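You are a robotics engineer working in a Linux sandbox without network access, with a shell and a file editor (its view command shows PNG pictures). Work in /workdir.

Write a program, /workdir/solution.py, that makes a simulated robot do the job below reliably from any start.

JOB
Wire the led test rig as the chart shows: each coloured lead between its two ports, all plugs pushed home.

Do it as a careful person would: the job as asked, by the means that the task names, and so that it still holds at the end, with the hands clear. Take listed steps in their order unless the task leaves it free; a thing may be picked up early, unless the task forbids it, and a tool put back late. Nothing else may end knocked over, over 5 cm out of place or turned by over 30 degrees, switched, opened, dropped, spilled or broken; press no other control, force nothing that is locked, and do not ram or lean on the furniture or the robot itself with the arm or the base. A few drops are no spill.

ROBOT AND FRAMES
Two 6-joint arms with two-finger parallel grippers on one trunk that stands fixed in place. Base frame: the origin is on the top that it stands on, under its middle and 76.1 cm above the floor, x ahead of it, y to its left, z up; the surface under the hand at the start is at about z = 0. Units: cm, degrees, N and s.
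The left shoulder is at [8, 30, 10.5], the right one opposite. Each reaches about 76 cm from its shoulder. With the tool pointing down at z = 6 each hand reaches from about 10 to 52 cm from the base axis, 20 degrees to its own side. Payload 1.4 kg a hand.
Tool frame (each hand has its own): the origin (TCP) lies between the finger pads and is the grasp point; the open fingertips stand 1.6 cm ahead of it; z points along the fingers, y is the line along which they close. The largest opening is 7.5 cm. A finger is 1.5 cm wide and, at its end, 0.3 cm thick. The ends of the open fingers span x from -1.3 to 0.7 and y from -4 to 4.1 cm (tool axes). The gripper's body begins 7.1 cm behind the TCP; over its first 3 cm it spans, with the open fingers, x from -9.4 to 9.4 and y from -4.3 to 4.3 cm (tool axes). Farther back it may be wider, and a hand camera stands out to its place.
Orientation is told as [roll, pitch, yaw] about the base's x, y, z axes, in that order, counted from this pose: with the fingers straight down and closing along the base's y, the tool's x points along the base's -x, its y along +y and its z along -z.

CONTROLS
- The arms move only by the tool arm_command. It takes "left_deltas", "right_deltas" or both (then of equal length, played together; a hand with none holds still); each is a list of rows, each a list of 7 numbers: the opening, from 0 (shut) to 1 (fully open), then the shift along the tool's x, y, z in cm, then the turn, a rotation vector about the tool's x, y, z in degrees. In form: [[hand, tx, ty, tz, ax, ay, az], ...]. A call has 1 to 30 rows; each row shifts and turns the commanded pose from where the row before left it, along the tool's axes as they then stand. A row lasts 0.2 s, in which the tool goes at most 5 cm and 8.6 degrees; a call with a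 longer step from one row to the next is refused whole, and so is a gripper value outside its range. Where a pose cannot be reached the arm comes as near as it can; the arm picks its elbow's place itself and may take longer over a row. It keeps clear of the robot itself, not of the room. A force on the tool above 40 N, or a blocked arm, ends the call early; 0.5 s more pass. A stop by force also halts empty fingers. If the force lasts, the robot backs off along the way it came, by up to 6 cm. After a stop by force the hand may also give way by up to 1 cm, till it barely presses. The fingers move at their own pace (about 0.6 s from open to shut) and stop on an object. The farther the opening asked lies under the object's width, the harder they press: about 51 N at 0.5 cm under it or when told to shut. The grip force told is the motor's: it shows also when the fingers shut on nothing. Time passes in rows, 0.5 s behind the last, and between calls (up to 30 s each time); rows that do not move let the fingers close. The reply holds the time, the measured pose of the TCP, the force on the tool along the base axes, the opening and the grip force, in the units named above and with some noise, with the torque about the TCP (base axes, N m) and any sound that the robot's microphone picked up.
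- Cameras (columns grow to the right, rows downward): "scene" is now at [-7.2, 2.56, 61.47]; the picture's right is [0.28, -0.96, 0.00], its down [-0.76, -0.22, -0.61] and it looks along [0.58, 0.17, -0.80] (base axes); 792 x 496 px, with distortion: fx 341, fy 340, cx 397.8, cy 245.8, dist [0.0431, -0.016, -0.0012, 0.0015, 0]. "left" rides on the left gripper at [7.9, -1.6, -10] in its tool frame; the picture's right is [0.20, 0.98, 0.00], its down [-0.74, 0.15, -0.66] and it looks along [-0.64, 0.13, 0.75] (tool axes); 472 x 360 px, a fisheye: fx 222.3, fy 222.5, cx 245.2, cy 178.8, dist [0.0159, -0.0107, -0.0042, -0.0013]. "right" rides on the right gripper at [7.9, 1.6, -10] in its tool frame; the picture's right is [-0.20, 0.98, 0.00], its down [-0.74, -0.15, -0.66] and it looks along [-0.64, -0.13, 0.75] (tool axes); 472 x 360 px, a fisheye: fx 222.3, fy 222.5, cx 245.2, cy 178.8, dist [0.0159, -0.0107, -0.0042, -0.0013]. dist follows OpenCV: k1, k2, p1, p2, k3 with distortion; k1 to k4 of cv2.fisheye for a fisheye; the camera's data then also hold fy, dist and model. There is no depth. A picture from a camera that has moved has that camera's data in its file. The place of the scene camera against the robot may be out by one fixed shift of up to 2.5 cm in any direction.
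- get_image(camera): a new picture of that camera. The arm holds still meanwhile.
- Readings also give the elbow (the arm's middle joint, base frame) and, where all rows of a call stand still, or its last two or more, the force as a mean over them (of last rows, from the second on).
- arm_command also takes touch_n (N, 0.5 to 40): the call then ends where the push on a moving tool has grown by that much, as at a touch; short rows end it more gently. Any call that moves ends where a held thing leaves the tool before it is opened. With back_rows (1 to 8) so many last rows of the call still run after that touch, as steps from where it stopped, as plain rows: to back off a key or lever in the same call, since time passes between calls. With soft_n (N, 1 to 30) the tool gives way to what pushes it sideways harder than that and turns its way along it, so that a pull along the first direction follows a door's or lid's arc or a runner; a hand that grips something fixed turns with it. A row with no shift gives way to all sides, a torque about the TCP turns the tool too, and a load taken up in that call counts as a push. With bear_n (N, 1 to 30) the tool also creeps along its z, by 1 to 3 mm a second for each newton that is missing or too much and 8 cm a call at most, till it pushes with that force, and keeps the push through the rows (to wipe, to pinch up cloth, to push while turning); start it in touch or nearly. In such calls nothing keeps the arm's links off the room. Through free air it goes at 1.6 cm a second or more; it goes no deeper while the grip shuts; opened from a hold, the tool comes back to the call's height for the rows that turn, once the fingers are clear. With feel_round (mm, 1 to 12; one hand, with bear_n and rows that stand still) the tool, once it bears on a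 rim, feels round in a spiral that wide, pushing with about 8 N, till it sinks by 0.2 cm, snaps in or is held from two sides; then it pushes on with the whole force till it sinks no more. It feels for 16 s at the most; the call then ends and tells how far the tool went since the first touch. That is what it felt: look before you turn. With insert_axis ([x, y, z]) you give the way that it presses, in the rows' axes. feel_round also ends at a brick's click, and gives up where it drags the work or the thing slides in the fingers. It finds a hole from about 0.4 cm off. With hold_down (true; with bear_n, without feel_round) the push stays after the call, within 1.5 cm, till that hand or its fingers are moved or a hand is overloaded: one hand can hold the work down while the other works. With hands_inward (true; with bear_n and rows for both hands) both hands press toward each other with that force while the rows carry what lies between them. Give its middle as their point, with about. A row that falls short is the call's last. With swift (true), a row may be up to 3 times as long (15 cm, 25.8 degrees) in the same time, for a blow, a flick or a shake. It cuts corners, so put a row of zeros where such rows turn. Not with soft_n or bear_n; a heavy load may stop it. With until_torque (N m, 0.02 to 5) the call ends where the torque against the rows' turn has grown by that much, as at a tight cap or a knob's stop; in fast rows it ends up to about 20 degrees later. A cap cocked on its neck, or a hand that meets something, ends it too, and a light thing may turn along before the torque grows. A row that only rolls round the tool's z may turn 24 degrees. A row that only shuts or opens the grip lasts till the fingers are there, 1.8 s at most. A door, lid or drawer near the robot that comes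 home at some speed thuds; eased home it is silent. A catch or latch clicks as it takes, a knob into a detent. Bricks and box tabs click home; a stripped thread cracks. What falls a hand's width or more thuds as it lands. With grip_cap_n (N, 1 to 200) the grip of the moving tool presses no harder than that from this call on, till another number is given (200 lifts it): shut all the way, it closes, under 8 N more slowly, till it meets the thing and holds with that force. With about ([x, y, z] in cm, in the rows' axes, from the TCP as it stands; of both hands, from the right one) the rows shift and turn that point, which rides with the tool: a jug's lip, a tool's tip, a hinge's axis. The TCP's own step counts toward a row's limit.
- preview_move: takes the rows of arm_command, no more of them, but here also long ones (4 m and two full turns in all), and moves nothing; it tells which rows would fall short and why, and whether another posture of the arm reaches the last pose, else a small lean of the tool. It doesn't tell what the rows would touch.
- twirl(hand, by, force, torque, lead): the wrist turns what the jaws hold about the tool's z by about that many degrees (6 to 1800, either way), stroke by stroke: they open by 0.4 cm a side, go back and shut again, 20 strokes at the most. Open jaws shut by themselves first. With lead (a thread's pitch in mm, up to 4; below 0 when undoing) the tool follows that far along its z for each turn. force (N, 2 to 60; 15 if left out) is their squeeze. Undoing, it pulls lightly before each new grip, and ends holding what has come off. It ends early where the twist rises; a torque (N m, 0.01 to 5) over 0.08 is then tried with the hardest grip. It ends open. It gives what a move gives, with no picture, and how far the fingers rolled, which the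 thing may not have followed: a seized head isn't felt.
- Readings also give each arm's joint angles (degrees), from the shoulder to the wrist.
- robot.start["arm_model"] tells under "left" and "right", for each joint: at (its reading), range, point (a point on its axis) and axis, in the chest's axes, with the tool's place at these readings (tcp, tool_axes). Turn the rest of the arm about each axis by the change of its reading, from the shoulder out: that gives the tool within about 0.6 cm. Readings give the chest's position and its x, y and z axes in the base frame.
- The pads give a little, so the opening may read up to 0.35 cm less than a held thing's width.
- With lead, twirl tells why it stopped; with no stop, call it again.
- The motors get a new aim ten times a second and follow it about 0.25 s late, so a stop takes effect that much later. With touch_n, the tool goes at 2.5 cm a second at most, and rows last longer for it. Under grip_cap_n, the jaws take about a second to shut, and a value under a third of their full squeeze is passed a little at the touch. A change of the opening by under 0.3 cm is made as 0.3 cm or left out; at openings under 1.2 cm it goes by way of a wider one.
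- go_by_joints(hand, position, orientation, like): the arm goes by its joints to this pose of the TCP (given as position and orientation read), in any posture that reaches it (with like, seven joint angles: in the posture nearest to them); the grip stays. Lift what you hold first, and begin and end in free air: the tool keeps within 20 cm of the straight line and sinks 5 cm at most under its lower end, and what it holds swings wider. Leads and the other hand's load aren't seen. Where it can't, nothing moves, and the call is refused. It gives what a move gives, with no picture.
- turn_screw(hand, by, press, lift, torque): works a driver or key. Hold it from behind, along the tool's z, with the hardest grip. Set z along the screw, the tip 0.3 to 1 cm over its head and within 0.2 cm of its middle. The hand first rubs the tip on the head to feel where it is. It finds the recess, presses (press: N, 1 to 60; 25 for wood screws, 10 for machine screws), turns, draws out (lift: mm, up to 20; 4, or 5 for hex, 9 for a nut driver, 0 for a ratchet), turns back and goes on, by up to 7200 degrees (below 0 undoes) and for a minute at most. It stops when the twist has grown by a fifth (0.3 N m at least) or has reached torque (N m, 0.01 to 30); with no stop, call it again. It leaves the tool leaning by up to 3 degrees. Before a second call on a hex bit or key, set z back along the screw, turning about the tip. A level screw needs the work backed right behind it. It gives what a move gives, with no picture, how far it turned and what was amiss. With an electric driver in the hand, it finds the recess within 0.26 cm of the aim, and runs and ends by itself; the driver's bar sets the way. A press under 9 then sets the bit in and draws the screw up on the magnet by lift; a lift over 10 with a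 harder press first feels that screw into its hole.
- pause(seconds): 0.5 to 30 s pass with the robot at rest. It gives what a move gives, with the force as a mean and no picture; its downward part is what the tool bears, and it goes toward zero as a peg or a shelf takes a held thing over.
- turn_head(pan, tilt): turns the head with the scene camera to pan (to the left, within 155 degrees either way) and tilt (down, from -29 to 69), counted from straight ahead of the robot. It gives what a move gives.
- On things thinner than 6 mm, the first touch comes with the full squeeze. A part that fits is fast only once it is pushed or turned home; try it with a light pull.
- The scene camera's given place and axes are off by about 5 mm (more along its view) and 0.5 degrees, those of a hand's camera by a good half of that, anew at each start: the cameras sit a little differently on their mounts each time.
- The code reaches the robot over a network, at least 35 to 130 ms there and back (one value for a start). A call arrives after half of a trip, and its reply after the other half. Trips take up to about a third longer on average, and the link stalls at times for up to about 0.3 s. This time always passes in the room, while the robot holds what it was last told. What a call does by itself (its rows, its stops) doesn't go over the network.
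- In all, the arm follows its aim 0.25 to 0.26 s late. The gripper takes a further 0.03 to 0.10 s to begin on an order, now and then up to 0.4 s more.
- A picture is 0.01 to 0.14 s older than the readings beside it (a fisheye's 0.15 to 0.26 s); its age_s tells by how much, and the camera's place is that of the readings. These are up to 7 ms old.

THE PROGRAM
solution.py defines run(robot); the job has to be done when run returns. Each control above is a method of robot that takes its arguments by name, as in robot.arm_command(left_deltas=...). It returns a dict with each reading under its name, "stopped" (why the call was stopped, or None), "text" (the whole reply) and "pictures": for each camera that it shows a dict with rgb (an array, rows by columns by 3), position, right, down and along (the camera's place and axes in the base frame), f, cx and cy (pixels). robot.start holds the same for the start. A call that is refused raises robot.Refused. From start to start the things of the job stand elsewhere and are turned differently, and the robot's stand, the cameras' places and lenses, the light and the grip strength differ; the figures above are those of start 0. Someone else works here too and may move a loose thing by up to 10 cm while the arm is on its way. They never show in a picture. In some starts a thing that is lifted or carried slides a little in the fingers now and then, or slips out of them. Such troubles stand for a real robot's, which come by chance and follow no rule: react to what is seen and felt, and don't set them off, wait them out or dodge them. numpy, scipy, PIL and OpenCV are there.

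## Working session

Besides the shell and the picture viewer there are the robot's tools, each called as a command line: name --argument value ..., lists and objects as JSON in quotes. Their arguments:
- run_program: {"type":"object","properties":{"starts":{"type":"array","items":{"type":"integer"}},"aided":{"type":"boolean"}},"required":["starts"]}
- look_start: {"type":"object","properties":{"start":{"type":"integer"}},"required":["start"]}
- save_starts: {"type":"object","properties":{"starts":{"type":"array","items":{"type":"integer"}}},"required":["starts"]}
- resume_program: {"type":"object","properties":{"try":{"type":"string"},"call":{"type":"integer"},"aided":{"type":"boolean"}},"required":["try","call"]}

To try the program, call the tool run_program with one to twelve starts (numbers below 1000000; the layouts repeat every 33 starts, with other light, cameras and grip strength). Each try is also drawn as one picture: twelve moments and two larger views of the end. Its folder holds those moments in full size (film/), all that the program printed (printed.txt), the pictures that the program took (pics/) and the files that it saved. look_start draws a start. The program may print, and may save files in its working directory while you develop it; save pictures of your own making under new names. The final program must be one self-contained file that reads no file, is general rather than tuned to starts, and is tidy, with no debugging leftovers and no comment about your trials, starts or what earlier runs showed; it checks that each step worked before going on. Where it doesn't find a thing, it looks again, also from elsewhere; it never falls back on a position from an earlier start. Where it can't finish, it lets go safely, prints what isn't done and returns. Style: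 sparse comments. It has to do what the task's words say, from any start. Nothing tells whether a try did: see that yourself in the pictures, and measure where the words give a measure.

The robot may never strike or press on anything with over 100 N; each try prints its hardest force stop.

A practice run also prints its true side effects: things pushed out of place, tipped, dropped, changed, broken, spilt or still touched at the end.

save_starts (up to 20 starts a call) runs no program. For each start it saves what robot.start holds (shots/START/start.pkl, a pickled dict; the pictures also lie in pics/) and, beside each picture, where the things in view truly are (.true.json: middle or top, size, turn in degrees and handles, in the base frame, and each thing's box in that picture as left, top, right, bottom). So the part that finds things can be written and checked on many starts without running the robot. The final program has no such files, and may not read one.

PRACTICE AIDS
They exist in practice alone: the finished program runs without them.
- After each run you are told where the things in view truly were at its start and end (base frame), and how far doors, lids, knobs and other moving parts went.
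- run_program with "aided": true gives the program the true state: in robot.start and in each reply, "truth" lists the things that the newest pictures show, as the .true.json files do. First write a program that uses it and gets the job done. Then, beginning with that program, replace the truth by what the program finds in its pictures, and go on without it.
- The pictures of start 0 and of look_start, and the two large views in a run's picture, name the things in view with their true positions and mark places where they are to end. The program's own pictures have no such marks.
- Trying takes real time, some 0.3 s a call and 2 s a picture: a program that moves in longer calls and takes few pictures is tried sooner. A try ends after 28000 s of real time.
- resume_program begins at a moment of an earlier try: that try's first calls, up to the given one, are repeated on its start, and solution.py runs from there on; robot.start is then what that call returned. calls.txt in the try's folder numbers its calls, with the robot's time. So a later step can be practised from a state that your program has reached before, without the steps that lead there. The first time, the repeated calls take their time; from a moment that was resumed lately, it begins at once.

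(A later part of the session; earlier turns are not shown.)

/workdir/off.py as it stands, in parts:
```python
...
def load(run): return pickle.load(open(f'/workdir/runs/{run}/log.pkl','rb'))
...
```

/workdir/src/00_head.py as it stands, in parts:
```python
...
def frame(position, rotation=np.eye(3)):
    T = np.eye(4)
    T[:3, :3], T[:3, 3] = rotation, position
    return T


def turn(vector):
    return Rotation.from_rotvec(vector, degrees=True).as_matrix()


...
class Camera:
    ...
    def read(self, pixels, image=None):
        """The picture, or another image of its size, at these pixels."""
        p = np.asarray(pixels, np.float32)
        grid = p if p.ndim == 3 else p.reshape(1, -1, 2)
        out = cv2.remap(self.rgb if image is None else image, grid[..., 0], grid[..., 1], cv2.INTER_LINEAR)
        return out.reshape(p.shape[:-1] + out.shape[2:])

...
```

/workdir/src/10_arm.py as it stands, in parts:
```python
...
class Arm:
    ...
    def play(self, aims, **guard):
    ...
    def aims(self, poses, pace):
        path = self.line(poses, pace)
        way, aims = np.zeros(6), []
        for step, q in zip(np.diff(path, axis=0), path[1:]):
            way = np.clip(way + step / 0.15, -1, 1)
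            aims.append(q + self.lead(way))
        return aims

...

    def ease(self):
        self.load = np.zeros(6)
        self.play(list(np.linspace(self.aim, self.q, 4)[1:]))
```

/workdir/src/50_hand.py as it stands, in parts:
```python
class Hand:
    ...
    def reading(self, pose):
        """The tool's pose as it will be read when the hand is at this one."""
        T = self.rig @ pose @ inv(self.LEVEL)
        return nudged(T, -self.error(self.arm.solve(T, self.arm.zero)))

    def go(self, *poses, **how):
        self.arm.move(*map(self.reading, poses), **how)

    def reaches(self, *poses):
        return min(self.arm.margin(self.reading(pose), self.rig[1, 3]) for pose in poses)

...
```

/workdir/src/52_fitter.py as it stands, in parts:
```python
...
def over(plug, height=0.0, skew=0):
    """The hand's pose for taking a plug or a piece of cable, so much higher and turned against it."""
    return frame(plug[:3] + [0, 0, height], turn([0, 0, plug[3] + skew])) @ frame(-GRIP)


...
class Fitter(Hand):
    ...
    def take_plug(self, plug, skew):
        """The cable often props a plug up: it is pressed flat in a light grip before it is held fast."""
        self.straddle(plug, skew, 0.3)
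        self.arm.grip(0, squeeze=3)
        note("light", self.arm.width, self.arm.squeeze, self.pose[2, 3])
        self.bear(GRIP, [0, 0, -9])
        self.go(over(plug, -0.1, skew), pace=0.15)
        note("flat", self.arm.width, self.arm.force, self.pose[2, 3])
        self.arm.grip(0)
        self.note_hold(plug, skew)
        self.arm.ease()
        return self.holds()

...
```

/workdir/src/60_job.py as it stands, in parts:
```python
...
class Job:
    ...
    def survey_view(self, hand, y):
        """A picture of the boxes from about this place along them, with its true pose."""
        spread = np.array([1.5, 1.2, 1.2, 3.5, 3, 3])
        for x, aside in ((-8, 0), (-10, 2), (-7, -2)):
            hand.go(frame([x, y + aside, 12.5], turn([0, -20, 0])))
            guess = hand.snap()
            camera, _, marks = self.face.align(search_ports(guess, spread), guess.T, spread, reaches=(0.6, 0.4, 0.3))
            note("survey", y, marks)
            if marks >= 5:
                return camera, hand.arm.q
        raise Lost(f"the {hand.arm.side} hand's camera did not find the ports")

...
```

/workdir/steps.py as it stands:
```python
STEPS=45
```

```bash
cd /workdir; cat a21.py; python3 a21.py 021 2>&1 | cut -c1-220 | head -70; cat a22.py | head -30
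```

```text
from off import *
# every stop or shortfall outside pushes
for d in sorted(sum([glob.glob(f'runs/{r}*') for r in sys.argv[1].split(',')],[])):
    S,L=load(d[5:])
    for i,e in enumerate(L):
        st=e['r'].get('stopped'); tags=[a[0] for f in L[max(i-1,0):i+1] for a in f.get('notes',[])]
        if st and 'lead' not in tags:
            sd='left' if 'left_deltas' in e['kw'] else 'right'; b=L[i-1]['r']
            print(d[9:],e['n'],st[11:58],'/',len(e['kw'][sd+'_deltas']),tags[-2:],'from',np.round(b.get(sd+'_position',0)),'to',np.round(e['r'][sd+'_position']),'F',np.round(b.get(sd+'_ft_force',0)),np.round(e['r'][sd+'_ft_force']))
start35 64 row 4 (left hand): the force on the tool passed / 5 ['light', 'flat'] from [38. 36.  2.] to [38. 36.  2.] F [-0.  1.  3.] [-2. -0.  4.]
start35 224 row 4 (right hand): the force on the tool passe / 6 ['light', 'flat'] from [37.  2.  2.] to [37.  2.  2.] F [-1.  1.  2.] [-2. -1.  3.]
start35 545 row 3 (right hand): the arm was blocked (forear / 6 ['search', 'wire'] from [ 27. -36.  18.] to [ 26. -39.  17.] F [-0.  0. -1.] [-1.  1. -0.]
start43 556 row 6 (right hand): the force on the tool passe / 9 ['search', 'wire'] from [ 27. -36.  18.] to [ 19. -45.  16.] F [2. 0. 2.] [ 1. -0. -2.]
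start47 320 row 11 (right hand): the held thing left the to / 14 ['carry'] from [ 32. -11.   2.] to [39. -5.  9.] F [-1. -0.  2.] [-0. -0. -0.]
start51 502 row 7 (right hand): the arm was blocked (forear / 8 ['cost', 'tug'] from 0 to [ 20. -22.  12.] F 0 [ 4. -3. -1.]
start51 504 row 3 (right hand): the arm was blocked (forear / 6 ['cable'] from 0 to [ 20. -22.  11.] F 0 [ 0. -2. -2.]
start51 505 row 4 (right hand): the arm was blocked (forear / 6 [] from [ 20. -22.  11.] to [ 20. -22.   9.] F [ 0. -2. -2.] [ 0.  1. -1.]
start51 514 row 1 (right hand): the arm was blocked (forear / 7 [] from [ 19. -23.   4.] to [ 19. -23.   4.] F [12. -7. -2.] [ 0.  2. -0.]
start51 536 row 7 (right hand): the arm was blocked (forear / 8 ['cost', 'tug'] from 0 to [ 20. -25.  14.] F 0 [ 8. -8.  1.]
start51 539 row 4 (right hand): the arm was blocked (forear / 4 [] from [ 20. -24.  14.] to [ 19. -26.  17.] F [-0. -0. -0.] [-0.  2.  1.]
start51 543 row 7 (right hand): the arm was blocked (forear / 9 ['cost', 'tug'] from 0 to [ 19. -25.  14.] F 0 [-1.  4. -0.]
start65 513 row 9 (left hand): the force on the tool passed / 9 ['light', 'flat'] from [27.  2.  3.] to [27.  2.  2.] F [-1. -0.  3.] [-1.  1.  4.]
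start65 568 row 10 (left hand): the force on the tool passe / 10 ['light', 'flat'] from [32.  1.  3.] to [32.  1.  2.] F [-0.  2.  4.] [-2.  2.  4.]
from off import *
import re
S,out=pickle.load(open('runs/022_start4/prev.pkl','rb'))
class R:
    start=S; Refused=Exception
arm=Arm(Link(R),'left'); print(collections.Counter(re.sub(r'-?\d+\.?\d*','#',t)[:230] for p,h,t in out).most_common(6))
X=[]
for p,h,t in out:
    T=tool_frame(p,TILT,h); q=arm.solve(T,arm.zero); cam=(T@arm.mount)[:3,3]; X.append([*cam,np.hypot(cam[0]-6,cam[1]-30),p[2],*q,h])
pickle.dump((np.array(X),[t for p,h,t in out]),open('v/prev.pkl','wb'))
```

```bash
cd /workdir; ls runs/021_start65; cat runs/021_start65/printed.txt | head; python3 - <<'E'
from off import *
for r,n in (('021_start65',513),('021_start65',568),('021_start35',64),('021_start35',224)):
    S,L=load(r); e=L[n-1]; print(e['r']['stopped']); sd='left' if 'left_deltas' in e['kw'] else 'right'; print(np.array(e['kw'][sd+'_deltas']).round(2)[:,1:4].tolist(), L[n-2]['r'][sd+'_position'], e['r'][sd+'_position'])
E
grep -n -A3 -B3 "^513 \|^568 " runs/021_start65/notes.txt | cut -c1-160
```

```text
calls.txt
film
film.png
log.pkl
notes.txt
pics
printed.txt
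solution.py
0 missing ['All plugs are home.'] cpu 82
stopped in row 9 (left hand): the force on the tool passed its limit at 40 N (the readings are from after the stop); the commanded pose is now the measured one
[[2.29, 0.8, 0.07], [2.26, 0.8, 0.09], [0.19, -0.1, 0.23], [0.06, -0.11, 0.12], [0.14, -0.01, 0.03], [0.15, -0.01, 0.03], [0.15, -0.01, 0.03], [0.15, -0.01, 0.03], [0.0, 0.0, 0.0]] [27.41, 2.02, 2.96] [27.33, 2.19, 2.26]
stopped in row 10 (left hand): the force on the tool passed its limit at 40 N (the readings are from after the stop); the commanded pose is now the measured one
[[2.35, -0.83, -0.0], [2.32, -0.81, 0.02], [0.02, -0.13, 0.32], [0.24, -0.24, 0.24], [0.08, -0.11, 0.06], [0.08, -0.11, 0.07], [0.08, -0.11, 0.07], [0.1, -0.07, 0.05], [0.1, -0.06, 0.05], [0.0, -0.0, 0.0]] [31.88, 0.81, 3.04] [31.78, 0.88, 2.29]
stopped in row 4 (left hand): the force on the tool passed its limit at 40 N (the readings are from after the stop); the commanded pose is now the measured one
[[2.52, -0.82, 0.09], [2.48, -0.82, 0.11], [0.13, 0.05, 0.1], [0.1, 0.06, 0.08], [-0.0, -0.0, 0.0]] [37.88, 36.02, 2.39] [37.66, 36.06, 2.09]
stopped in row 4 (right hand): the force on the tool passed its limit at 40 N (the readings are from after the stop); the commanded pose is now the measured one
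[[2.78, -0.77, 0.34], [2.72, -0.75, 0.37], [0.35, -0.19, 0.27], [0.06, -0.13, 0.1], [0.06, -0.12, 0.1], [-0.0, 0.0, 0.0]] [37.2, 2.46, 2.41] [37.04, 2.36, 1.98]
386-505 t703 pick yellow 6 [-16.24  -5.73   0.73  -0.65  -3.27] 0.53 24 -20 [0 0 0]
387-507 t705 pick yellow 2 [-16.21  -5.76   0.72  -1.68  -3.19] 0.55 17 -20
388-512 t711 light 1.22 4.8 2.39
389:513 t714 flat 1.26 [-0.9  1.3  4. ] 1.7
390-515 t715 shut [ 0.46 -0.   -1.03 -0.92] 1.15 None [ 1.  -0.3  1. ]
391-517 t730 carry None 1.15 [-0.9 -0.7  1. ]
392-520 t732 aim yellow 6 [-0.64  0.18 -0.17] [0.3  0.57 0.29] true [41.6 10.6  3.8  0.  90. ] F [-4.5  2.4 -0.3] 19
--
423-559 t776 pick yellow 6 [-12.88  -7.8    0.66 -95.94  -0.71] 0.51 8 20 [0 0 0]
424-561 t778 pick yellow 2 [-12.9   -7.8    0.8  -93.3   -6.11] 0.53 7 20
425-567 t786 light 1.15 5.4 2.42
426:568 t788 flat 1.26 [-1.6  1.7  4. ] 1.69
427-570 t790 shut [ 0.74 -0.   -1.07 -0.48] 1.15 None [ 0.   1.  -0.7]
428-572 t794 carry None 1.15 [ 2.5 -3.4 -0.8]
429-573 t797 carry None 1.15 [-0.1 -0.5  2.5]
```

```bash
cd /workdir; python3 - <<'E'
import re
def sub(f,a,b):
    s=open(f).read(); assert s.count(a)==1,(f,a,s.count(a)); open(f,'w').write(s.replace(a,b))
sub('src/60_job.py','''        for x, aside in ((-8, 0), (-10, 2), (-7, -2)):
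            hand.go(frame([x, y + aside, 12.5], turn([0, -20, 0])))
''','''        poses = [frame([x, y + aside, 12.5], turn([0, pitch, 0])) for x, aside, pitch in ((-8, 0, -20), (-6, 1, -15), (-5, -1, -12))]
        for pose in sorted(poses, key=lambda pose: hand.reaches(pose) < 0):
            hand.go(pose)
''')
sub('src/10_arm.py','''    def ease(self):
        self.load = np.zeros(6)
        self.play(list(np.linspace(self.aim, self.q, 4)[1:]))
''','''    def glide(self, aim, rows):
        self.play(np.linspace(self.aim, aim, rows + 1)[1:])

    def ease(self):
        self.load = np.zeros(6)
        self.glide(self.q, 3)
''')
sub('src/52_fitter.py','''        self.go(over(plug, -0.1, skew), pace=0.15)
''','''        self.arm.glide(self.arm.aims([self.reading(over(plug, -0.1, skew))], 3)[-1], 9)
''')
E
./build.sh steps.py e11.py
```

```text
unused: ['true_near']
```

run_program --starts '[84,62,55,54,39,36,38,41,42,44,45,48]' --aided true

```text
start 84: the program ran to its end; ended at 710 s after 515 calls; force stops 0; side effects: none; picture: runs/023_start84/film.png
truly, at the start (base frame, cm): black test lead middle [26.9, 30.0, 0.6]; black test plug middle [28.5, 40.6, 0.7], turned -23.0 degrees; black test plug middle [35.4, 37.5, 0.7], turned -39.0 degrees; red test lead middle [28.0, 29.7, 0.3]; red test plug middle [38.7, 27.7, 0.6], turned -111.0 degrees; red test plug middle [36.3, 23.8, 0.6], turned -109.0 degrees; orange test lead middle [26.9, 19.5, 0.3]; orange test plug middle [37.3, 17.2, 0.6], turned -116.0 degrees; orange test plug middle [35.3, 13.0, 0.6], turned -116.0 degrees; blue test lead middle [28.1, 1.6, 0.3]; blue test plug middle [37.3, 6.9, 0.6], turned -73.0 degrees; blue test plug middle [38.6, 2.5, 0.6], turned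 -73.0 degrees; yellow test lead middle [28.2, -7.9, 0.3]; yellow test plug middle [37.6, -3.2, 0.6], turned -76.0 degrees; yellow test plug middle [38.8, -7.6, 0.6], turned -76.0 degrees; green test lead middle [18.3, -18.5, 0.3]
truly, at the end (base frame, cm): black test lead middle [37.6, 20.5, 3.0]; black test plug middle [43.4, 9.6, 4.0], turned -90.0 degrees; black test plug middle [43.4, 31.4, 4.0], turned -90.0 degrees; red test lead middle [33.5, 30.1, 2.1]; red test plug middle [43.4, 35.6, 4.0], turned -90.0 degrees; red test plug middle [43.4, 24.6, 4.0], turned -90.0 degrees; orange test lead middle [33.3, 16.8, 2.1]; orange test plug middle [43.4, 20.4, 4.0], turned -90.0 degrees; orange test plug middle [43.4, 13.8, 4.0], turned -90.0 degrees; blue test lead middle [33.9, -5.2, 2.4]; blue test plug middle [43.4, 1.2, 4.0], turned -90.0 degrees; blue test plug middle [43.4, -13.6, 4.0], turned -90.0 degrees; yellow test lead middle [34.0, -2.8, 2.2]; yellow test plug middle [43.4, 5.4, 4.0], turned -89.0 degrees; yellow test plug middle [43.4, -9.4, 4.0], turned -90.0 degrees; green test lead middle [34.4, -14.9, 2.6]
0 missing ['All plugs are home.'] cpu 61

start 62: the program ran to its end; ended at 810 s after 536 calls; force stops 0; side effects: none; picture: runs/023_start62/film.png
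truly, at the start (base frame, cm): black test lead middle [31.4, 45.5, 0.3]; black test plug middle [41.2, 41.3, 0.6], turned -125.0 degrees; black test plug middle [38.5, 37.6, 0.6], turned -125.0 degrees; red test lead middle [19.1, 26.8, 0.3]; red test plug middle [29.3, 24.0, 0.6], turned -118.0 degrees; red test plug middle [27.1, 19.9, 0.6], turned -118.0 degrees; orange test lead middle [29.5, 18.9, 0.3]; orange test plug middle [40.0, 18.4, 0.6], turned -105.0 degrees; orange test plug middle [38.8, 14.0, 0.6], turned -105.0 degrees; blue test lead middle [28.8, 7.9, 0.3]; blue test plug middle [39.2, 6.1, 0.6], turned -113.0 degrees; blue test plug middle [37.4, 1.8, 0.6], turned -113.0 degrees; yellow test lead middle [26.8, -8.0, 0.3]; yellow test plug middle [36.9, -4.6, 0.6], turned -84.0 degrees; yellow test plug middle [37.3, -9.2, 0.6], turned -84.0 degrees; green test lead middle [23.3, -20.7, 0.4]
truly, at the end (base frame, cm): black test lead middle [34.9, 20.4, 2.8]; black test plug middle [43.4, 31.4, 4.0], turned -90.0 degrees; black test plug middle [43.4, 9.6, 4.0], turned -90.0 degrees; red test lead middle [35.2, 30.9, 2.0]; red test plug middle [43.4, 24.6, 4.0], turned -90.0 degrees; red test plug middle [43.4, 35.6, 4.0], turned -90.0 degrees; orange test lead middle [33.3, 17.1, 2.1]; orange test plug middle [43.4, 20.4, 4.0], turned -90.0 degrees; orange test plug middle [43.4, 13.8, 4.0], turned -90.0 degrees; blue test lead middle [33.9, -5.1, 2.2]; blue test plug middle [43.4, 1.2, 4.0], turned -90.0 degrees; blue test plug middle [43.4, -13.6, 4.0], turned -90.0 degrees; yellow test lead middle [34.0, -3.0, 2.2]; yellow test plug middle [43.4, 5.4, 4.0], turned -90.0 degrees; yellow test plug middle [43.4, -9.4, 4.0], turned -90.0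 degrees; green test lead middle [34.4, -14.8, 2.4]
0 missing ['All plugs are home.'] cpu 71

start 55: the program ran to its end; ended at 717 s after 509 calls; force stops 0; side effects: none; picture: runs/023_start55/film.png
truly, at the start (base frame, cm): black test lead middle [21.7, 42.8, 0.3]; black test plug middle [32.2, 44.6, 0.6], turned -93.0 degrees; black test plug middle [32.0, 40.0, 0.6], turned -93.0 degrees; red test lead middle [19.4, 29.3, 0.3]; red test plug middle [29.8, 31.1, 0.6], turned -93.0 degrees; red test plug middle [29.6, 26.5, 0.6], turned -93.0 degrees; orange test lead middle [25.5, 20.4, 0.3]; orange test plug middle [36.0, 22.1, 0.6], turned -93.0 degrees; orange test plug middle [35.7, 17.5, 0.6], turned -93.0 degrees; blue test lead middle [26.0, 6.1, 0.3]; blue test plug middle [35.9, 10.0, 0.6], turned -81.0 degrees; blue test plug middle [36.6, 5.5, 0.6], turned -81.0 degrees; yellow test lead middle [23.8, -1.4, 0.3]; yellow test plug middle [34.3, 0.1, 0.6], turned -94.0 degrees; yellow test plug middle [33.9, -4.4, 0.6], turned -94.0 degrees; green test lead middle [19.7, -13.1, 0.3]
truly, at the end (base frame, cm): black test lead middle [35.7, 25.4, 3.3]; black test plug middle [43.4, 14.6, 4.0], turned -90.0 degrees; black test plug middle [43.4, 36.4, 4.0], turned -90.0 degrees; red test lead middle [33.5, 34.9, 2.1]; red test plug middle [43.4, 40.6, 4.0], turned -90.0 degrees; red test plug middle [43.4, 29.6, 4.0], turned -90.0 degrees; orange test lead middle [33.3, 21.8, 2.1]; orange test plug middle [43.4, 25.4, 4.0], turned -90.0 degrees; orange test plug middle [43.4, 18.8, 4.0], turned -90.0 degrees; blue test lead middle [33.9, -0.2, 2.2]; blue test plug middle [43.4, 6.2, 4.0], turned -90.0 degrees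; blue test plug middle [43.4, -8.6, 4.0], turned -90.0 degrees; yellow test lead middle [34.0, 2.0, 2.2]; yellow test plug middle [43.4, 10.4, 4.0], turned -89.0 degrees; yellow test plug middle [43.4, -4.4, 4.0], turned -90.0 degrees; green test lead middle [34.4, -9.8, 2.4]
0 missing ['All plugs are home.'] cpu 64

start 54: the program ran to its end; ended at 730 s after 508 calls; force stops 0; side effects: none; picture: runs/023_start54/film.png
truly, at the start (base frame, cm): black test lead middle [29.2, 21.7, 0.3]; black test plug middle [37.7, 28.1, 0.6], turned -65.0 degrees; black test plug middle [39.6, 23.9, 0.6], turned -65.0 degrees; red test lead middle [27.0, 13.1, 0.3]; red test plug middle [36.5, 17.8, 0.6], turned -77.0 degrees; red test plug middle [37.6, 13.3, 0.6], turned -77.0 degrees; orange test lead middle [28.2, 4.0, 0.3]; orange test plug middle [38.5, 6.6, 0.6], turned -89.0 degrees; orange test plug middle [38.6, 2.0, 0.6], turned -89.0 degrees; blue test lead middle [23.4, -4.1, 0.3]; blue test plug middle [33.7, -1.5, 0.6], turned -88.0 degrees; blue test plug middle [33.8, -6.1, 0.6], turned -88.0 degrees; yellow test lead middle [22.7, -11.7, 0.5]; yellow test plug middle [32.8, -14.3, 0.8], turned 79.0 degrees; yellow test plug middle [30.6, -17.6, 0.6], turned 48.0 degrees; green test lead middle [24.8, -24.1, 0.3]
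truly, at the end (base frame, cm): black test lead middle [36.2, 10.5, 2.8]; black test plug middle [43.4, -0.4, 4.0], turned -90.0 degrees; black test plug middle [43.4, 21.4, 4.0], turned -90.0 degrees; red test lead middle [33.5, 20.0, 2.2]; red test plug middle [43.4, 25.6, 4.0], turned -90.0 degrees; red test plug middle [43.4, 14.6, 4.0], turned -90.0 degrees; orange test lead middle [33.3, 6.9, 2.1]; orange test plug middle [43.4, 10.4, 4.0], turned -90.0 degrees; orange test plug middle [43.4, 3.8, 4.0], turned -90.0 degrees; blue test lead middle [35.2, -16.2, 2.7]; blue test plug middle [43.4, -23.6, 4.0], turned -90.0 degrees; blue test plug middle [43.4, -8.8, 4.0], turned -90.0 degrees; yellow test lead middle [35.5, -12.2, 2.4]; yellow test plug middle [43.4, -4.6, 4.0], turned 91.0 degrees; yellow test plug middle [43.4, -19.4, 4.0], turned 90.0 degrees; green test lead middle [34.5, -24.8, 2.3]
0 missing ['All plugs are home.'] cpu 64

start 39: the program ran to its end; ended at 726 s after 506 calls; force stops 0; side effects: none; picture: runs/023_start39/film.png
truly, at the start (base frame, cm): black test lead middle [30.1, 47.2, 0.3]; black test plug middle [40.6, 46.2, 0.6], turned -108.0 degrees; black test plug middle [39.2, 41.8, 0.6], turned -108.0 degrees; red test lead middle [22.5, 27.8, 0.3]; red test plug middle [31.5, 33.3, 0.6], turned -71.0 degrees; red test plug middle [33.0, 29.0, 0.6], turned -71.0 degrees; orange test lead middle [25.1, 19.6, 0.3]; orange test plug middle [35.7, 19.5, 0.6], turned -103.0 degrees; orange test plug middle [34.7, 15.0, 0.6], turned -103.0 degrees; blue test lead middle [25.6, 7.2, 0.3]; blue test plug middle [35.4, 11.1, 0.6], turned -81.0 degrees; blue test plug middle [36.2, 6.6, 0.6], turned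 -81.0 degrees; yellow test lead middle [28.3, -5.6, 0.3]; yellow test plug middle [37.1, 0.3, 0.6], turned -68.0 degrees; yellow test plug middle [38.8, -4.0, 0.6], turned -68.0 degrees; green test lead middle [25.8, -13.0, 0.3]
truly, at the end (base frame, cm): black test lead middle [34.9, 25.4, 2.8]; black test plug middle [43.4, 36.4, 4.0], turned -90.0 degrees; black test plug middle [43.4, 14.6, 4.0], turned -90.0 degrees; red test lead middle [33.6, 34.8, 1.9]; red test plug middle [43.4, 40.6, 4.0], turned -90.0 degrees; red test plug middle [43.4, 29.6, 4.0], turned -90.0 degrees; orange test lead middle [33.3, 22.1, 2.1]; orange test plug middle [43.4, 25.4, 4.0], turned -90.0 degrees; orange test plug middle [43.4, 18.8, 4.0], turned -90.0 degrees; blue test lead middle [35.2, -1.2, 2.4]; blue test plug middle [43.4, -8.6, 4.0], turned -90.0 degrees; blue test plug middle [43.4, 6.2, 4.0], turned -90.0 degrees; yellow test lead middle [33.9, 3.1, 2.0]; yellow test plug middle [43.4, 10.4, 4.0], turned -90.0 degrees; yellow test plug middle [43.4, -4.4, 4.0], turned -90.0 degrees; green test lead middle [34.5, -9.8, 2.1]
0 missing ['All plugs are home.'] cpu 70

start 36: the program ran to its end; ended at 791 s after 525 calls; force stops 0; side effects: none; picture: runs/023_start36/film.png
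truly, at the start (base frame, cm): black test lead middle [26.3, 31.5, 0.3]; black test plug middle [35.9, 36.0, 0.6], turned -77.0 degrees; black test plug middle [36.9, 31.5, 0.6], turned -77.0 degrees; red test lead middle [25.8, 20.6, 0.4]; red test plug middle [34.9, 24.8, 0.6], turned -78.0 degrees; red test plug middle [36.3, 22.7, 0.7], turned -71.0 degrees; orange test lead middle [25.5, 17.5, 0.4]; orange test plug middle [36.9, 15.5, 0.6], turned -109.0 degrees; orange test plug middle [32.8, 11.4, 0.6], turned -108.0 degrees; blue test lead middle [25.0, 3.4, 0.3]; blue test plug middle [35.1, 6.5, 0.6], turned -85.0 degrees; blue test plug middle [35.5, 1.9, 0.6], turned -85.0 degrees; yellow test lead middle [23.9, -8.5, 0.4]; yellow test plug middle [33.5, -3.9, 0.6], turned -77.0 degrees; yellow test plug middle [34.5, -8.4, 0.6], turned -77.0 degrees; green test lead middle [20.6, -12.0, 0.3]
truly, at the end (base frame, cm): black test lead middle [35.3, 20.6, 2.9]; black test plug middle [43.4, 9.6, 4.0], turned -90.0 degrees; black test plug middle [43.4, 31.4, 4.0], turned -90.0 degrees; red test lead middle [33.8, 28.6, 2.1]; red test plug middle [43.4, 35.6, 4.0], turned -89.0 degrees; red test plug middle [43.4, 24.6, 4.0], turned -90.0 degrees; orange test lead middle [34.1, 18.2, 2.1]; orange test plug middle [43.4, 20.4, 4.0], turned -90.0 degrees; orange test plug middle [43.4, 13.8, 4.0], turned -90.0 degrees; blue test lead middle [35.2, -6.2, 2.4]; blue test plug middle [43.4, -13.6, 4.0], turned -90.0 degrees; blue test plug middle [43.4, 1.2, 4.0], turned -90.0 degrees; yellow test lead middle [33.9, -1.9, 2.0]; yellow test plug middle [43.4, 5.4, 4.0], turned -90.0 degrees; yellow test plug middle [43.4, -9.4, 4.0], turned -90.0 degrees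; green test lead middle [34.7, -14.2, 2.0]
0 missing ['All plugs are home.'] cpu 71

start 38: the program ran to its end; ended at 825 s after 596 calls; force stops 0; side effects: none; picture: runs/023_start38/film.png
truly, at the start (base frame, cm): black test lead middle [20.4, 26.5, 0.3]; black test plug middle [30.8, 24.3, 0.6], turned -114.0 degrees; black test plug middle [28.9, 20.1, 0.6], turned -116.0 degrees; red test lead middle [25.3, 19.4, 0.3]; red test plug middle [35.9, 19.1, 0.6], turned -105.0 degrees; red test plug middle [34.7, 14.6, 0.6], turned -105.0 degrees; orange test lead middle [24.4, 7.4, 0.3]; orange test plug middle [35.0, 8.1, 0.6], turned -99.0 degrees; orange test plug middle [34.2, 3.5, 0.6], turned -99.0 degrees; blue test lead middle [29.1, -4.8, 0.3]; blue test plug middle [39.7, -5.4, 0.6], turned -106.0 degrees; blue test plug middle [38.5, -9.9, 0.6], turned -106.0 degrees; yellow test lead middle [20.8, -13.7, 0.3]; yellow test plug middle [31.2, -12.0, 0.6], turned -93.0 degrees; yellow test plug middle [31.0, -16.6, 0.6], turned -93.0 degrees; green test lead middle [22.8, -29.3, 0.3]
truly, at the end (base frame, cm): black test lead middle [34.9, 10.4, 2.8]; black test plug middle [43.4, 21.4, 4.0], turned -90.0 degrees; black test plug middle [43.4, -0.4, 4.0], turned -91.0 degrees; red test lead middle [33.6, 19.7, 2.0]; red test plug middle [43.4, 25.6, 4.0], turned -90.0 degrees; red test plug middle [43.4, 14.6, 4.0], turned -90.0 degrees; orange test lead middle [33.3, 7.0, 2.1]; orange test plug middle [43.4, 10.4, 4.0], turned -90.0 degrees; orange test plug middle [43.4, 3.8, 4.0], turned -90.0 degrees; blue test lead middle [34.0, -15.2, 2.2]; blue test plug middle [43.4, -8.8, 4.0], turned -90.0 degrees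; blue test plug middle [43.4, -23.6, 4.0], turned -90.0 degrees; yellow test lead middle [33.9, -12.9, 2.1]; yellow test plug middle [43.4, -4.6, 4.0], turned -90.0 degrees; yellow test plug middle [43.4, -19.4, 4.0], turned -90.0 degrees; green test lead middle [34.5, -24.8, 2.2]
0 missing ['All plugs are home.'] cpu 76

start 41: the program ran to its end; ended at 801 s after 526 calls; force stops 0; side effects: none; picture: runs/023_start41/film.png
truly, at the start (base frame, cm): black test lead middle [24.2, 39.9, 0.3]; black test plug middle [34.8, 40.8, 0.6], turned -97.0 degrees; black test plug middle [34.2, 36.3, 0.6], turned -97.0 degrees; red test lead middle [22.8, 28.2, 0.3]; red test plug middle [33.2, 26.2, 0.6], turned -114.0 degrees; red test plug middle [31.3, 22.0, 0.6], turned -114.0 degrees; orange test lead middle [26.6, 15.7, 0.3]; orange test plug middle [37.0, 17.6, 0.6], turned -92.0 degrees; orange test plug middle [36.8, 13.0, 0.6], turned -92.0 degrees; blue test lead middle [21.9, 1.0, 0.3]; blue test plug middle [30.3, 7.5, 0.6], turned -65.0 degrees; blue test plug middle [32.3, 3.3, 0.6], turned -65.0 degrees; yellow test lead middle [21.4, -8.0, 0.4]; yellow test plug middle [30.2, -2.2, 0.6], turned -67.0 degrees; yellow test plug middle [31.9, -6.2, 0.6], turned -71.0 degrees; green test lead middle [21.0, -13.3, 0.3]
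truly, at the end (base frame, cm): black test lead middle [35.6, 20.4, 3.3]; black test plug middle [43.4, 9.6, 4.0], turned -90.0 degrees; black test plug middle [43.4, 31.4, 4.0], turned -90.0 degrees; red test lead middle [33.5, 30.1, 2.1]; red test plug middle [43.4, 35.6, 4.0], turned -90.0 degrees; red test plug middle [43.4, 24.6, 4.0], turned -90.0 degrees; orange test lead middle [33.3, 16.8, 2.1]; orange test plug middle [43.4, 20.4, 4.0], turned -90.0 degrees; orange test plug middle [43.4, 13.8, 4.0], turned -90.0 degrees; blue test lead middle [35.3, -6.3, 2.9]; blue test plug middle [43.4, -13.6, 4.0], turned -90.0 degrees; blue test plug middle [43.4, 1.2, 4.0], turned -90.0 degrees; yellow test lead middle [33.9, -2.0, 2.0]; yellow test plug middle [43.4, 5.4, 4.0], turned -90.0 degrees; yellow test plug middle [43.4, -9.4, 4.0], turned -90.0 degrees; green test lead middle [34.5, -14.9, 2.2]
0 missing ['All plugs are home.'] cpu 70

start 42: the program ran to its end; ended at 936 s after 664 calls; force stops 0; side effects: none; picture: runs/023_start42/film.png
truly, at the start (base frame, cm): black test lead middle [21.7, 34.7, 0.3]; black test plug middle [32.0, 37.1, 0.6], turned -89.0 degrees; black test plug middle [32.1, 32.5, 0.6], turned -89.0 degrees; red test lead middle [20.5, 27.1, 0.3]; red test plug middle [31.0, 25.5, 0.6], turned -111.0 degrees; red test plug middle [29.4, 21.2, 0.6], turned -111.0 degrees; orange test lead middle [21.7, 14.1, 0.3]; orange test plug middle [32.1, 15.9, 0.6], turned -93.0 degrees; orange test plug middle [31.9, 11.3, 0.6], turned -93.0 degrees; blue test lead middle [25.7, 6.4, 0.3]; blue test plug middle [36.3, 6.5, 0.6], turned -102.0 degrees; blue test plug middle [35.4, 2.0, 0.6], turned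 -102.0 degrees; yellow test lead middle [26.8, -8.3, 0.3]; yellow test plug middle [37.0, -5.3, 0.6], turned -87.0 degrees; yellow test plug middle [37.2, -10.0, 0.6], turned -87.0 degrees; green test lead middle [19.8, -10.7, 0.4]
truly, at the end (base frame, cm): black test lead middle [37.4, 20.4, 2.8]; black test plug middle [43.4, 9.6, 4.0], turned -91.0 degrees; black test plug middle [43.4, 31.4, 4.0], turned -89.0 degrees; red test lead middle [33.8, 29.2, 1.8]; red test plug middle [43.4, 35.6, 4.0], turned -90.0 degrees; red test plug middle [43.4, 24.6, 4.0], turned -90.0 degrees; orange test lead middle [33.3, 16.8, 2.3]; orange test plug middle [43.4, 20.4, 4.0], turned -90.0 degrees; orange test plug middle [43.4, 13.8, 4.0], turned -90.0 degrees; blue test lead middle [33.9, -5.1, 2.2]; blue test plug middle [43.4, 1.2, 4.0], turned -90.0 degrees; blue test plug middle [43.4, -13.6, 4.0], turned -90.0 degrees; yellow test lead middle [34.0, -3.0, 2.2]; yellow test plug middle [43.4, 5.4, 4.0], turned -90.0 degrees; yellow test plug middle [43.4, -9.4, 4.0], turned -90.0 degrees; green test lead middle [34.4, -14.9, 2.5]
0 missing ['All plugs are home.'] cpu 80

start 44: the program ran to its end; ended at 817 s after 572 calls; force stops 0; side effects: none; picture: runs/023_start44/film.png
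truly, at the start (base frame, cm): black test lead middle [20.7, 30.1, 0.3]; black test plug middle [31.3, 30.7, 0.6], turned -99.0 degrees; black test plug middle [30.6, 26.1, 0.6], turned -99.0 degrees; red test lead middle [21.7, 17.6, 0.3]; red test plug middle [31.8, 21.0, 0.6], turned -84.0 degrees; red test plug middle [32.2, 16.4, 0.6], turned -84.0 degrees; orange test lead middle [24.7, 8.1, 0.4]; orange test plug middle [34.5, 11.7, 0.6], turned -85.0 degrees; orange test plug middle [35.5, 6.9, 0.7], turned -83.0 degrees; blue test lead middle [26.8, 5.1, 0.3]; blue test plug middle [37.0, 1.8, 0.6], turned -122.0 degrees; blue test plug middle [34.5, -2.2, 0.6], turned -117.0 degrees; yellow test lead middle [21.3, -11.6, 0.3]; yellow test plug middle [31.4, -8.5, 0.6], turned -86.0 degrees; yellow test plug middle [31.8, -13.1, 0.6], turned -86.0 degrees; green test lead middle [20.7, -24.3, 0.3]
truly, at the end (base frame, cm): black test lead middle [34.9, 15.6, 2.8]; black test plug middle [43.4, 26.4, 4.0], turned -90.0 degrees; black test plug middle [43.4, 4.6, 4.0], turned -90.0 degrees; red test lead middle [33.5, 25.2, 2.1]; red test plug middle [43.4, 30.6, 4.0], turned -90.0 degrees; red test plug middle [43.4, 19.6, 4.0], turned -91.0 degrees; orange test lead middle [33.3, 12.2, 2.1]; orange test plug middle [43.4, 15.4, 4.0], turned -90.0 degrees; orange test plug middle [43.4, 8.8, 4.0], turned -90.0 degrees; blue test lead middle [33.9, -10.1, 2.2]; blue test plug middle [43.4, -3.8, 4.0], turned -90.0 degrees; blue test plug middle [43.4, -18.6, 4.0], turned -91.0 degrees; yellow test lead middle [34.0, -8.0, 2.2]; yellow test plug middle [43.4, 0.4, 4.0], turned -89.0 degrees; yellow test plug middle [43.4, -14.4, 4.0], turned -90.0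 degrees; green test lead middle [35.3, -19.2, 2.0]
0 missing ['All plugs are home.'] cpu 71

start 45: the program ran to its end; ended at 768 s after 548 calls; force stops 1, the hardest at 40 N; side effects: none; picture: runs/023_start45/film.png
truly, at the start (base frame, cm): black test lead middle [30.0, 39.3, 0.3]; black test plug middle [40.4, 41.1, 0.6], turned -93.0 degrees; black test plug middle [40.2, 36.5, 0.6], turned -93.0 degrees; red test lead middle [24.6, 29.6, 0.3]; red test plug middle [35.2, 29.5, 0.6], turned -103.0 degrees; red test plug middle [34.1, 25.0, 0.6], turned -103.0 degrees; orange test lead middle [29.4, 16.9, 0.3]; orange test plug middle [40.0, 17.3, 0.6], turned -101.0 degrees; orange test plug middle [39.2, 12.8, 0.6], turned -101.0 degrees; blue test lead middle [23.8, 4.3, 0.3]; blue test plug middle [33.7, 8.2, 0.6], turned -81.0 degrees; blue test plug middle [34.4, 3.6, 0.6], turned -81.0 degrees; yellow test lead middle [24.9, -11.2, 0.3]; yellow test plug middle [33.4, -4.7, 0.6], turned -65.0 degrees; yellow test plug middle [35.2, -9.0, 0.7], turned -65.0 degrees; green test lead middle [26.3, -13.7, 0.4]
truly, at the end (base frame, cm): black test lead middle [34.9, 20.4, 2.8]; black test plug middle [43.4, 31.4, 4.0], turned -90.0 degrees; black test plug middle [43.4, 9.6, 4.0], turned -91.0 degrees; red test lead middle [33.6, 29.6, 1.9]; red test plug middle [43.4, 35.6, 4.0], turned -90.0 degrees; red test plug middle [43.4, 24.6, 4.0], turned -90.0 degrees; orange test lead middle [33.3, 17.1, 2.1]; orange test plug middle [43.4, 20.4, 4.0], turned -90.0 degrees; orange test plug middle [43.4, 13.8, 4.0], turned -90.0 degrees; blue test lead middle [35.2, -6.3, 2.8]; blue test plug middle [43.4, -13.6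, 4.0], turned -90.0 degrees; blue test plug middle [43.4, 1.2, 4.0], turned -90.0 degrees; yellow test lead middle [33.9, -2.0, 2.1]; yellow test plug middle [43.4, 5.4, 4.0], turned -90.0 degrees; yellow test plug middle [43.4, -9.4, 4.0], turned -90.0 degrees; green test lead middle [34.4, -14.9, 2.4]
0 missing ['All plugs are home.'] cpu 61

start 48: the program ran to its end; ended at 748 s after 538 calls; force stops 0; side effects: none; picture: runs/023_start48/film.png
truly, at the start (base frame, cm): black test lead middle [28.2, 38.6, 0.3]; black test plug middle [38.7, 40.0, 0.6], turned -95.0 degrees; black test plug middle [38.3, 35.4, 0.6], turned -95.0 degrees; red test lead middle [24.5, 28.9, 0.3]; red test plug middle [34.7, 26.0, 0.6], turned -119.0 degrees; red test plug middle [32.4, 21.9, 0.6], turned -119.0 degrees; orange test lead middle [29.4, 14.8, 0.3]; orange test plug middle [39.9, 16.6, 0.6], turned -93.0 degrees; orange test plug middle [39.6, 12.0, 0.6], turned -93.0 degrees; blue test lead middle [28.5, 1.8, 0.3]; blue test plug middle [38.8, 4.6, 0.6], turned -87.0 degrees; blue test plug middle [39.0, 0.0, 0.6], turned -88.0 degrees; yellow test lead middle [21.4, -7.3, 0.4]; yellow test plug middle [30.0, -1.5, 0.6], turned -72.0 degrees; yellow test plug middle [31.9, -5.3, 0.6], turned -69.0 degrees; green test lead middle [25.5, -9.4, 0.3]
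truly, at the end (base frame, cm): black test lead middle [34.9, 20.4, 2.7]; black test plug middle [43.4, 31.4, 4.0], turned -90.0 degrees; black test plug middle [43.4, 9.6, 4.0], turned -90.0 degrees; red test lead middle [33.5, 29.9, 2.2]; red test plug middle [43.4, 35.6, 4.0], turned -90.0 degrees; red test plug middle [43.4, 24.6, 4.0], turned -90.0 degrees; orange test lead middle [33.3, 17.0, 2.0]; orange test plug middle [43.4, 20.4, 4.0], turned -90.0 degrees; orange test plug middle [43.4, 13.8, 4.0], turned -90.0 degrees; blue test lead middle [34.5, -3.9, 2.4]; blue test plug middle [43.4, 1.2, 4.0], turned -90.0 degrees; blue test plug middle [43.4, -13.6, 4.0], turned -91.0 degrees; yellow test lead middle [33.8, -2.1, 2.2]; yellow test plug middle [43.4, 5.4, 4.0], turned -90.0 degrees; yellow test plug middle [43.4, -9.4, 4.0], turned -91.0 degrees; green test lead middle [34.5, -14.9, 2.3]
0 missing ['All plugs are home.'] cpu 62
```

```bash
cd /workdir; cp -r src src_023; ls runs | tail -14; python3 a21.py 023 | cut -c1-200; python3 s.py 023 bad | cut -c1-200 | head -60; cat fin.py; python3 fin.py 023
```

```text
021_start65
022_start4
023_start36
023_start38
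023_start39
023_start41
023_start42
023_start44
023_start45
023_start48
023_start54
023_start55
023_start62
023_start84
start45 385 row 9 (right hand): the force on the tool passe / 9 ['light', 'flat'] from [32.  5.  3.] to [32.  5.  2.] F [-1.  0.  4.] [-2. -2.  3.]
start48 461 row 8 (left hand): the force on the tool change / 8 ['carry', 'carry'] from [30. 33.  2.] to [31. 34.  1.] F [ 2. -2. -3.] [-2. -1.  2.]
== 023_start36 clean 12 of 15 t t791
  191 wire gre (-5,-16,-39)>8 cr0.36 e0,-1 c0.22 s 16/4!
  228 tug pur (-5,-27,-27)>(-15,-27) s5 k0 cr0.38 e-1.5,0
  309 wire blu (-10,-2,6)>7 s 16/4!
== 023_start38 clean 9 of 17 t t825
  130 wire ora (-6,17,21)>3 e-1.5,0 W1.14 g1.34,-0.77 s 16/0!
  344 search blue -9.7 1.3
  344 tug blu (-3,1,22)>(-8,-4) s3 k0 cr0.41 e0,-1
  358 wire blu (-3,-2,3)>7 e-3,0 s 16/4!
  393 wire bla (-15,27,-29)>5 cr0.32 s 16/0!
  425 tug bla (-15,30,82)>(-12,27) s4 k0 cr0.3
  441 wire bla (-12,30,72)>1 e0,1 s 16/4!
  479 wire pur (-13,-31,18)>11^^^ S(-0.2,-0.9)^^^ S(-0.3,-0.8)^^^ s 6/0!
== 023_start39 clean 10 of 14 t t726
  193 wire gre (-8,-21,-40)>12 c0.24 s 12/0!
  229 wire pur (-9,-29,3)>11 W1.15 g1.32,-0.77 s 16/4!
  298 wire blu (-9,-2,10)>7 s 16/4!
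  470 wire bla (-10,32,74)>1 e0,3 s 16/4!
== 023_start41 clean 13 of 15 t t801
  153 wire yel (-15,-6,23)>6 s 16/4!
  297 tug blu (-13,-0,22)>(-22,-4) s5 k0 cr0.48
== 023_start42 clean 7 of 18 t t936
  130 wire blu (-8,1,52)>7 W1.15 g1.23,-0.74 s 16/4!
  167 wire bla (-13,29,-1)>1^^ s 16/-4!
  208 wire bla (-9,37,39)>5 e-5,0^^^ S(0.2,-0.5)^^^ S(0.1,-0.9)^^^ s 12/0!
  291 wire red (-16,18,-17)>2 SNAG
  312 wire ora (-13,8,-3)>4^^^ S(0.1,-0.5)^^^ s 12/0!
  402 tug red (-18,19,-20)>(-23,15) s3 k-45 cr0.17 SNAG
  450 wire yel (-5,-7,10)>6 e-1.5,0 s 16/4!
  524 wire gre (-11,-16,50)>8 s 16/4!
  595 tug red (-3,20,-23)>(-11,27) s4 k0 cr0. e-3,2
  611 tug red (-3,21,-16)>(-11,32) s6 k0 cr0.
  625 wire red (-6,32,33)>0 e0,1 W1.15 g0.96,-0.8 s 16/4!
== 023_start44 clean 13 of 16 t t817
  261 tug bla (-13,22,-52)>(-12,23) s4 k-25 cr0.6
  486 wire pur (-5,-26,7)>11 e-3,-2^ S(-0.1,-0.3)^^^ s 30/0?
  556 press pur>11 16/0!
== 023_start45 clean 10 of 14 t t768
  341 wire gre (-5,-8,29)>8 s 16/4!
  376 wire blu (-11,0,16)>7 cr0.37 e-1.5,0^^^ s 16/0!
  452 wire bla (-5,33,14)>5 e0,1^^^ s 12/0?^^^ s 12/0!
  511 wire bla (-9,32,70)>1 e0,2 s 16/4!
== 023_start48 clean 12 of 16 t t748
  50 wire ora (-4,14,-4)>3 e-1.5,0 s 16/4!
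  362 tug red (-13,19,-23)>(-15,26) s3 k0 cr0.48
  410 wire yel (-10,-11,-50)>9 e-3,0^ s 16/4!
  451 tug red (-10,27,-19)>(-13,30) s4 k0 cr0.6 SNAG
== 023_start54 clean 11 of 14 t t730
  196 wire yel (-6,-8,50)>6 e0,-1 s 16/4!
  403 wire bla (-6,35,23)>5 e0,1 W1.16 g1.32,-0.78 s 16/4!
  438 wire pur (-18,-28,26)>11 s 16/4!
== 023_start55 clean 13 of 14 t t716
  273 wire yel (-5,-6,14)>6 s 16/4!
== 023_start62 clean 12 of 21 t t810
  19 wire blu (-8,-1,-22)>10 s 16/4!
  265 search black 26.31 0.65
  269 search black 36. 0.65
  273 search black 14.31 0.65
  273 wire bla (-10,28,43)>1 e0,2 c0.14 c0.06
  286 search black 17. 0.32
from off import *
# last scene picture of each try, rectified at port height: fin.py RUN
ims=[];k=.1
for d in sorted(glob.glob(f'runs/{sys.argv[1]}*')):
    S,L=load(d[5:]); sc=shots(L,'scene'); eye=[e['more']['cam'] for e,c in sc if 'cam' in e.get('more',{})][0]
    y,x=np.meshgrid(np.arange(40,-40,-k),np.arange(5,-19,-k)); im=sc[-1][1].at(eye).sample(np.dstack([x,y,0*x+4]))
    im=np.ascontiguousarray(255*np.clip(im/np.percentile(im,97),0,1)**.8); cv2.putText(im,d[9:],(5,232),0,.6,(0,0,255),2); ims.append(im)
save('b',sheet(ims,2))
```

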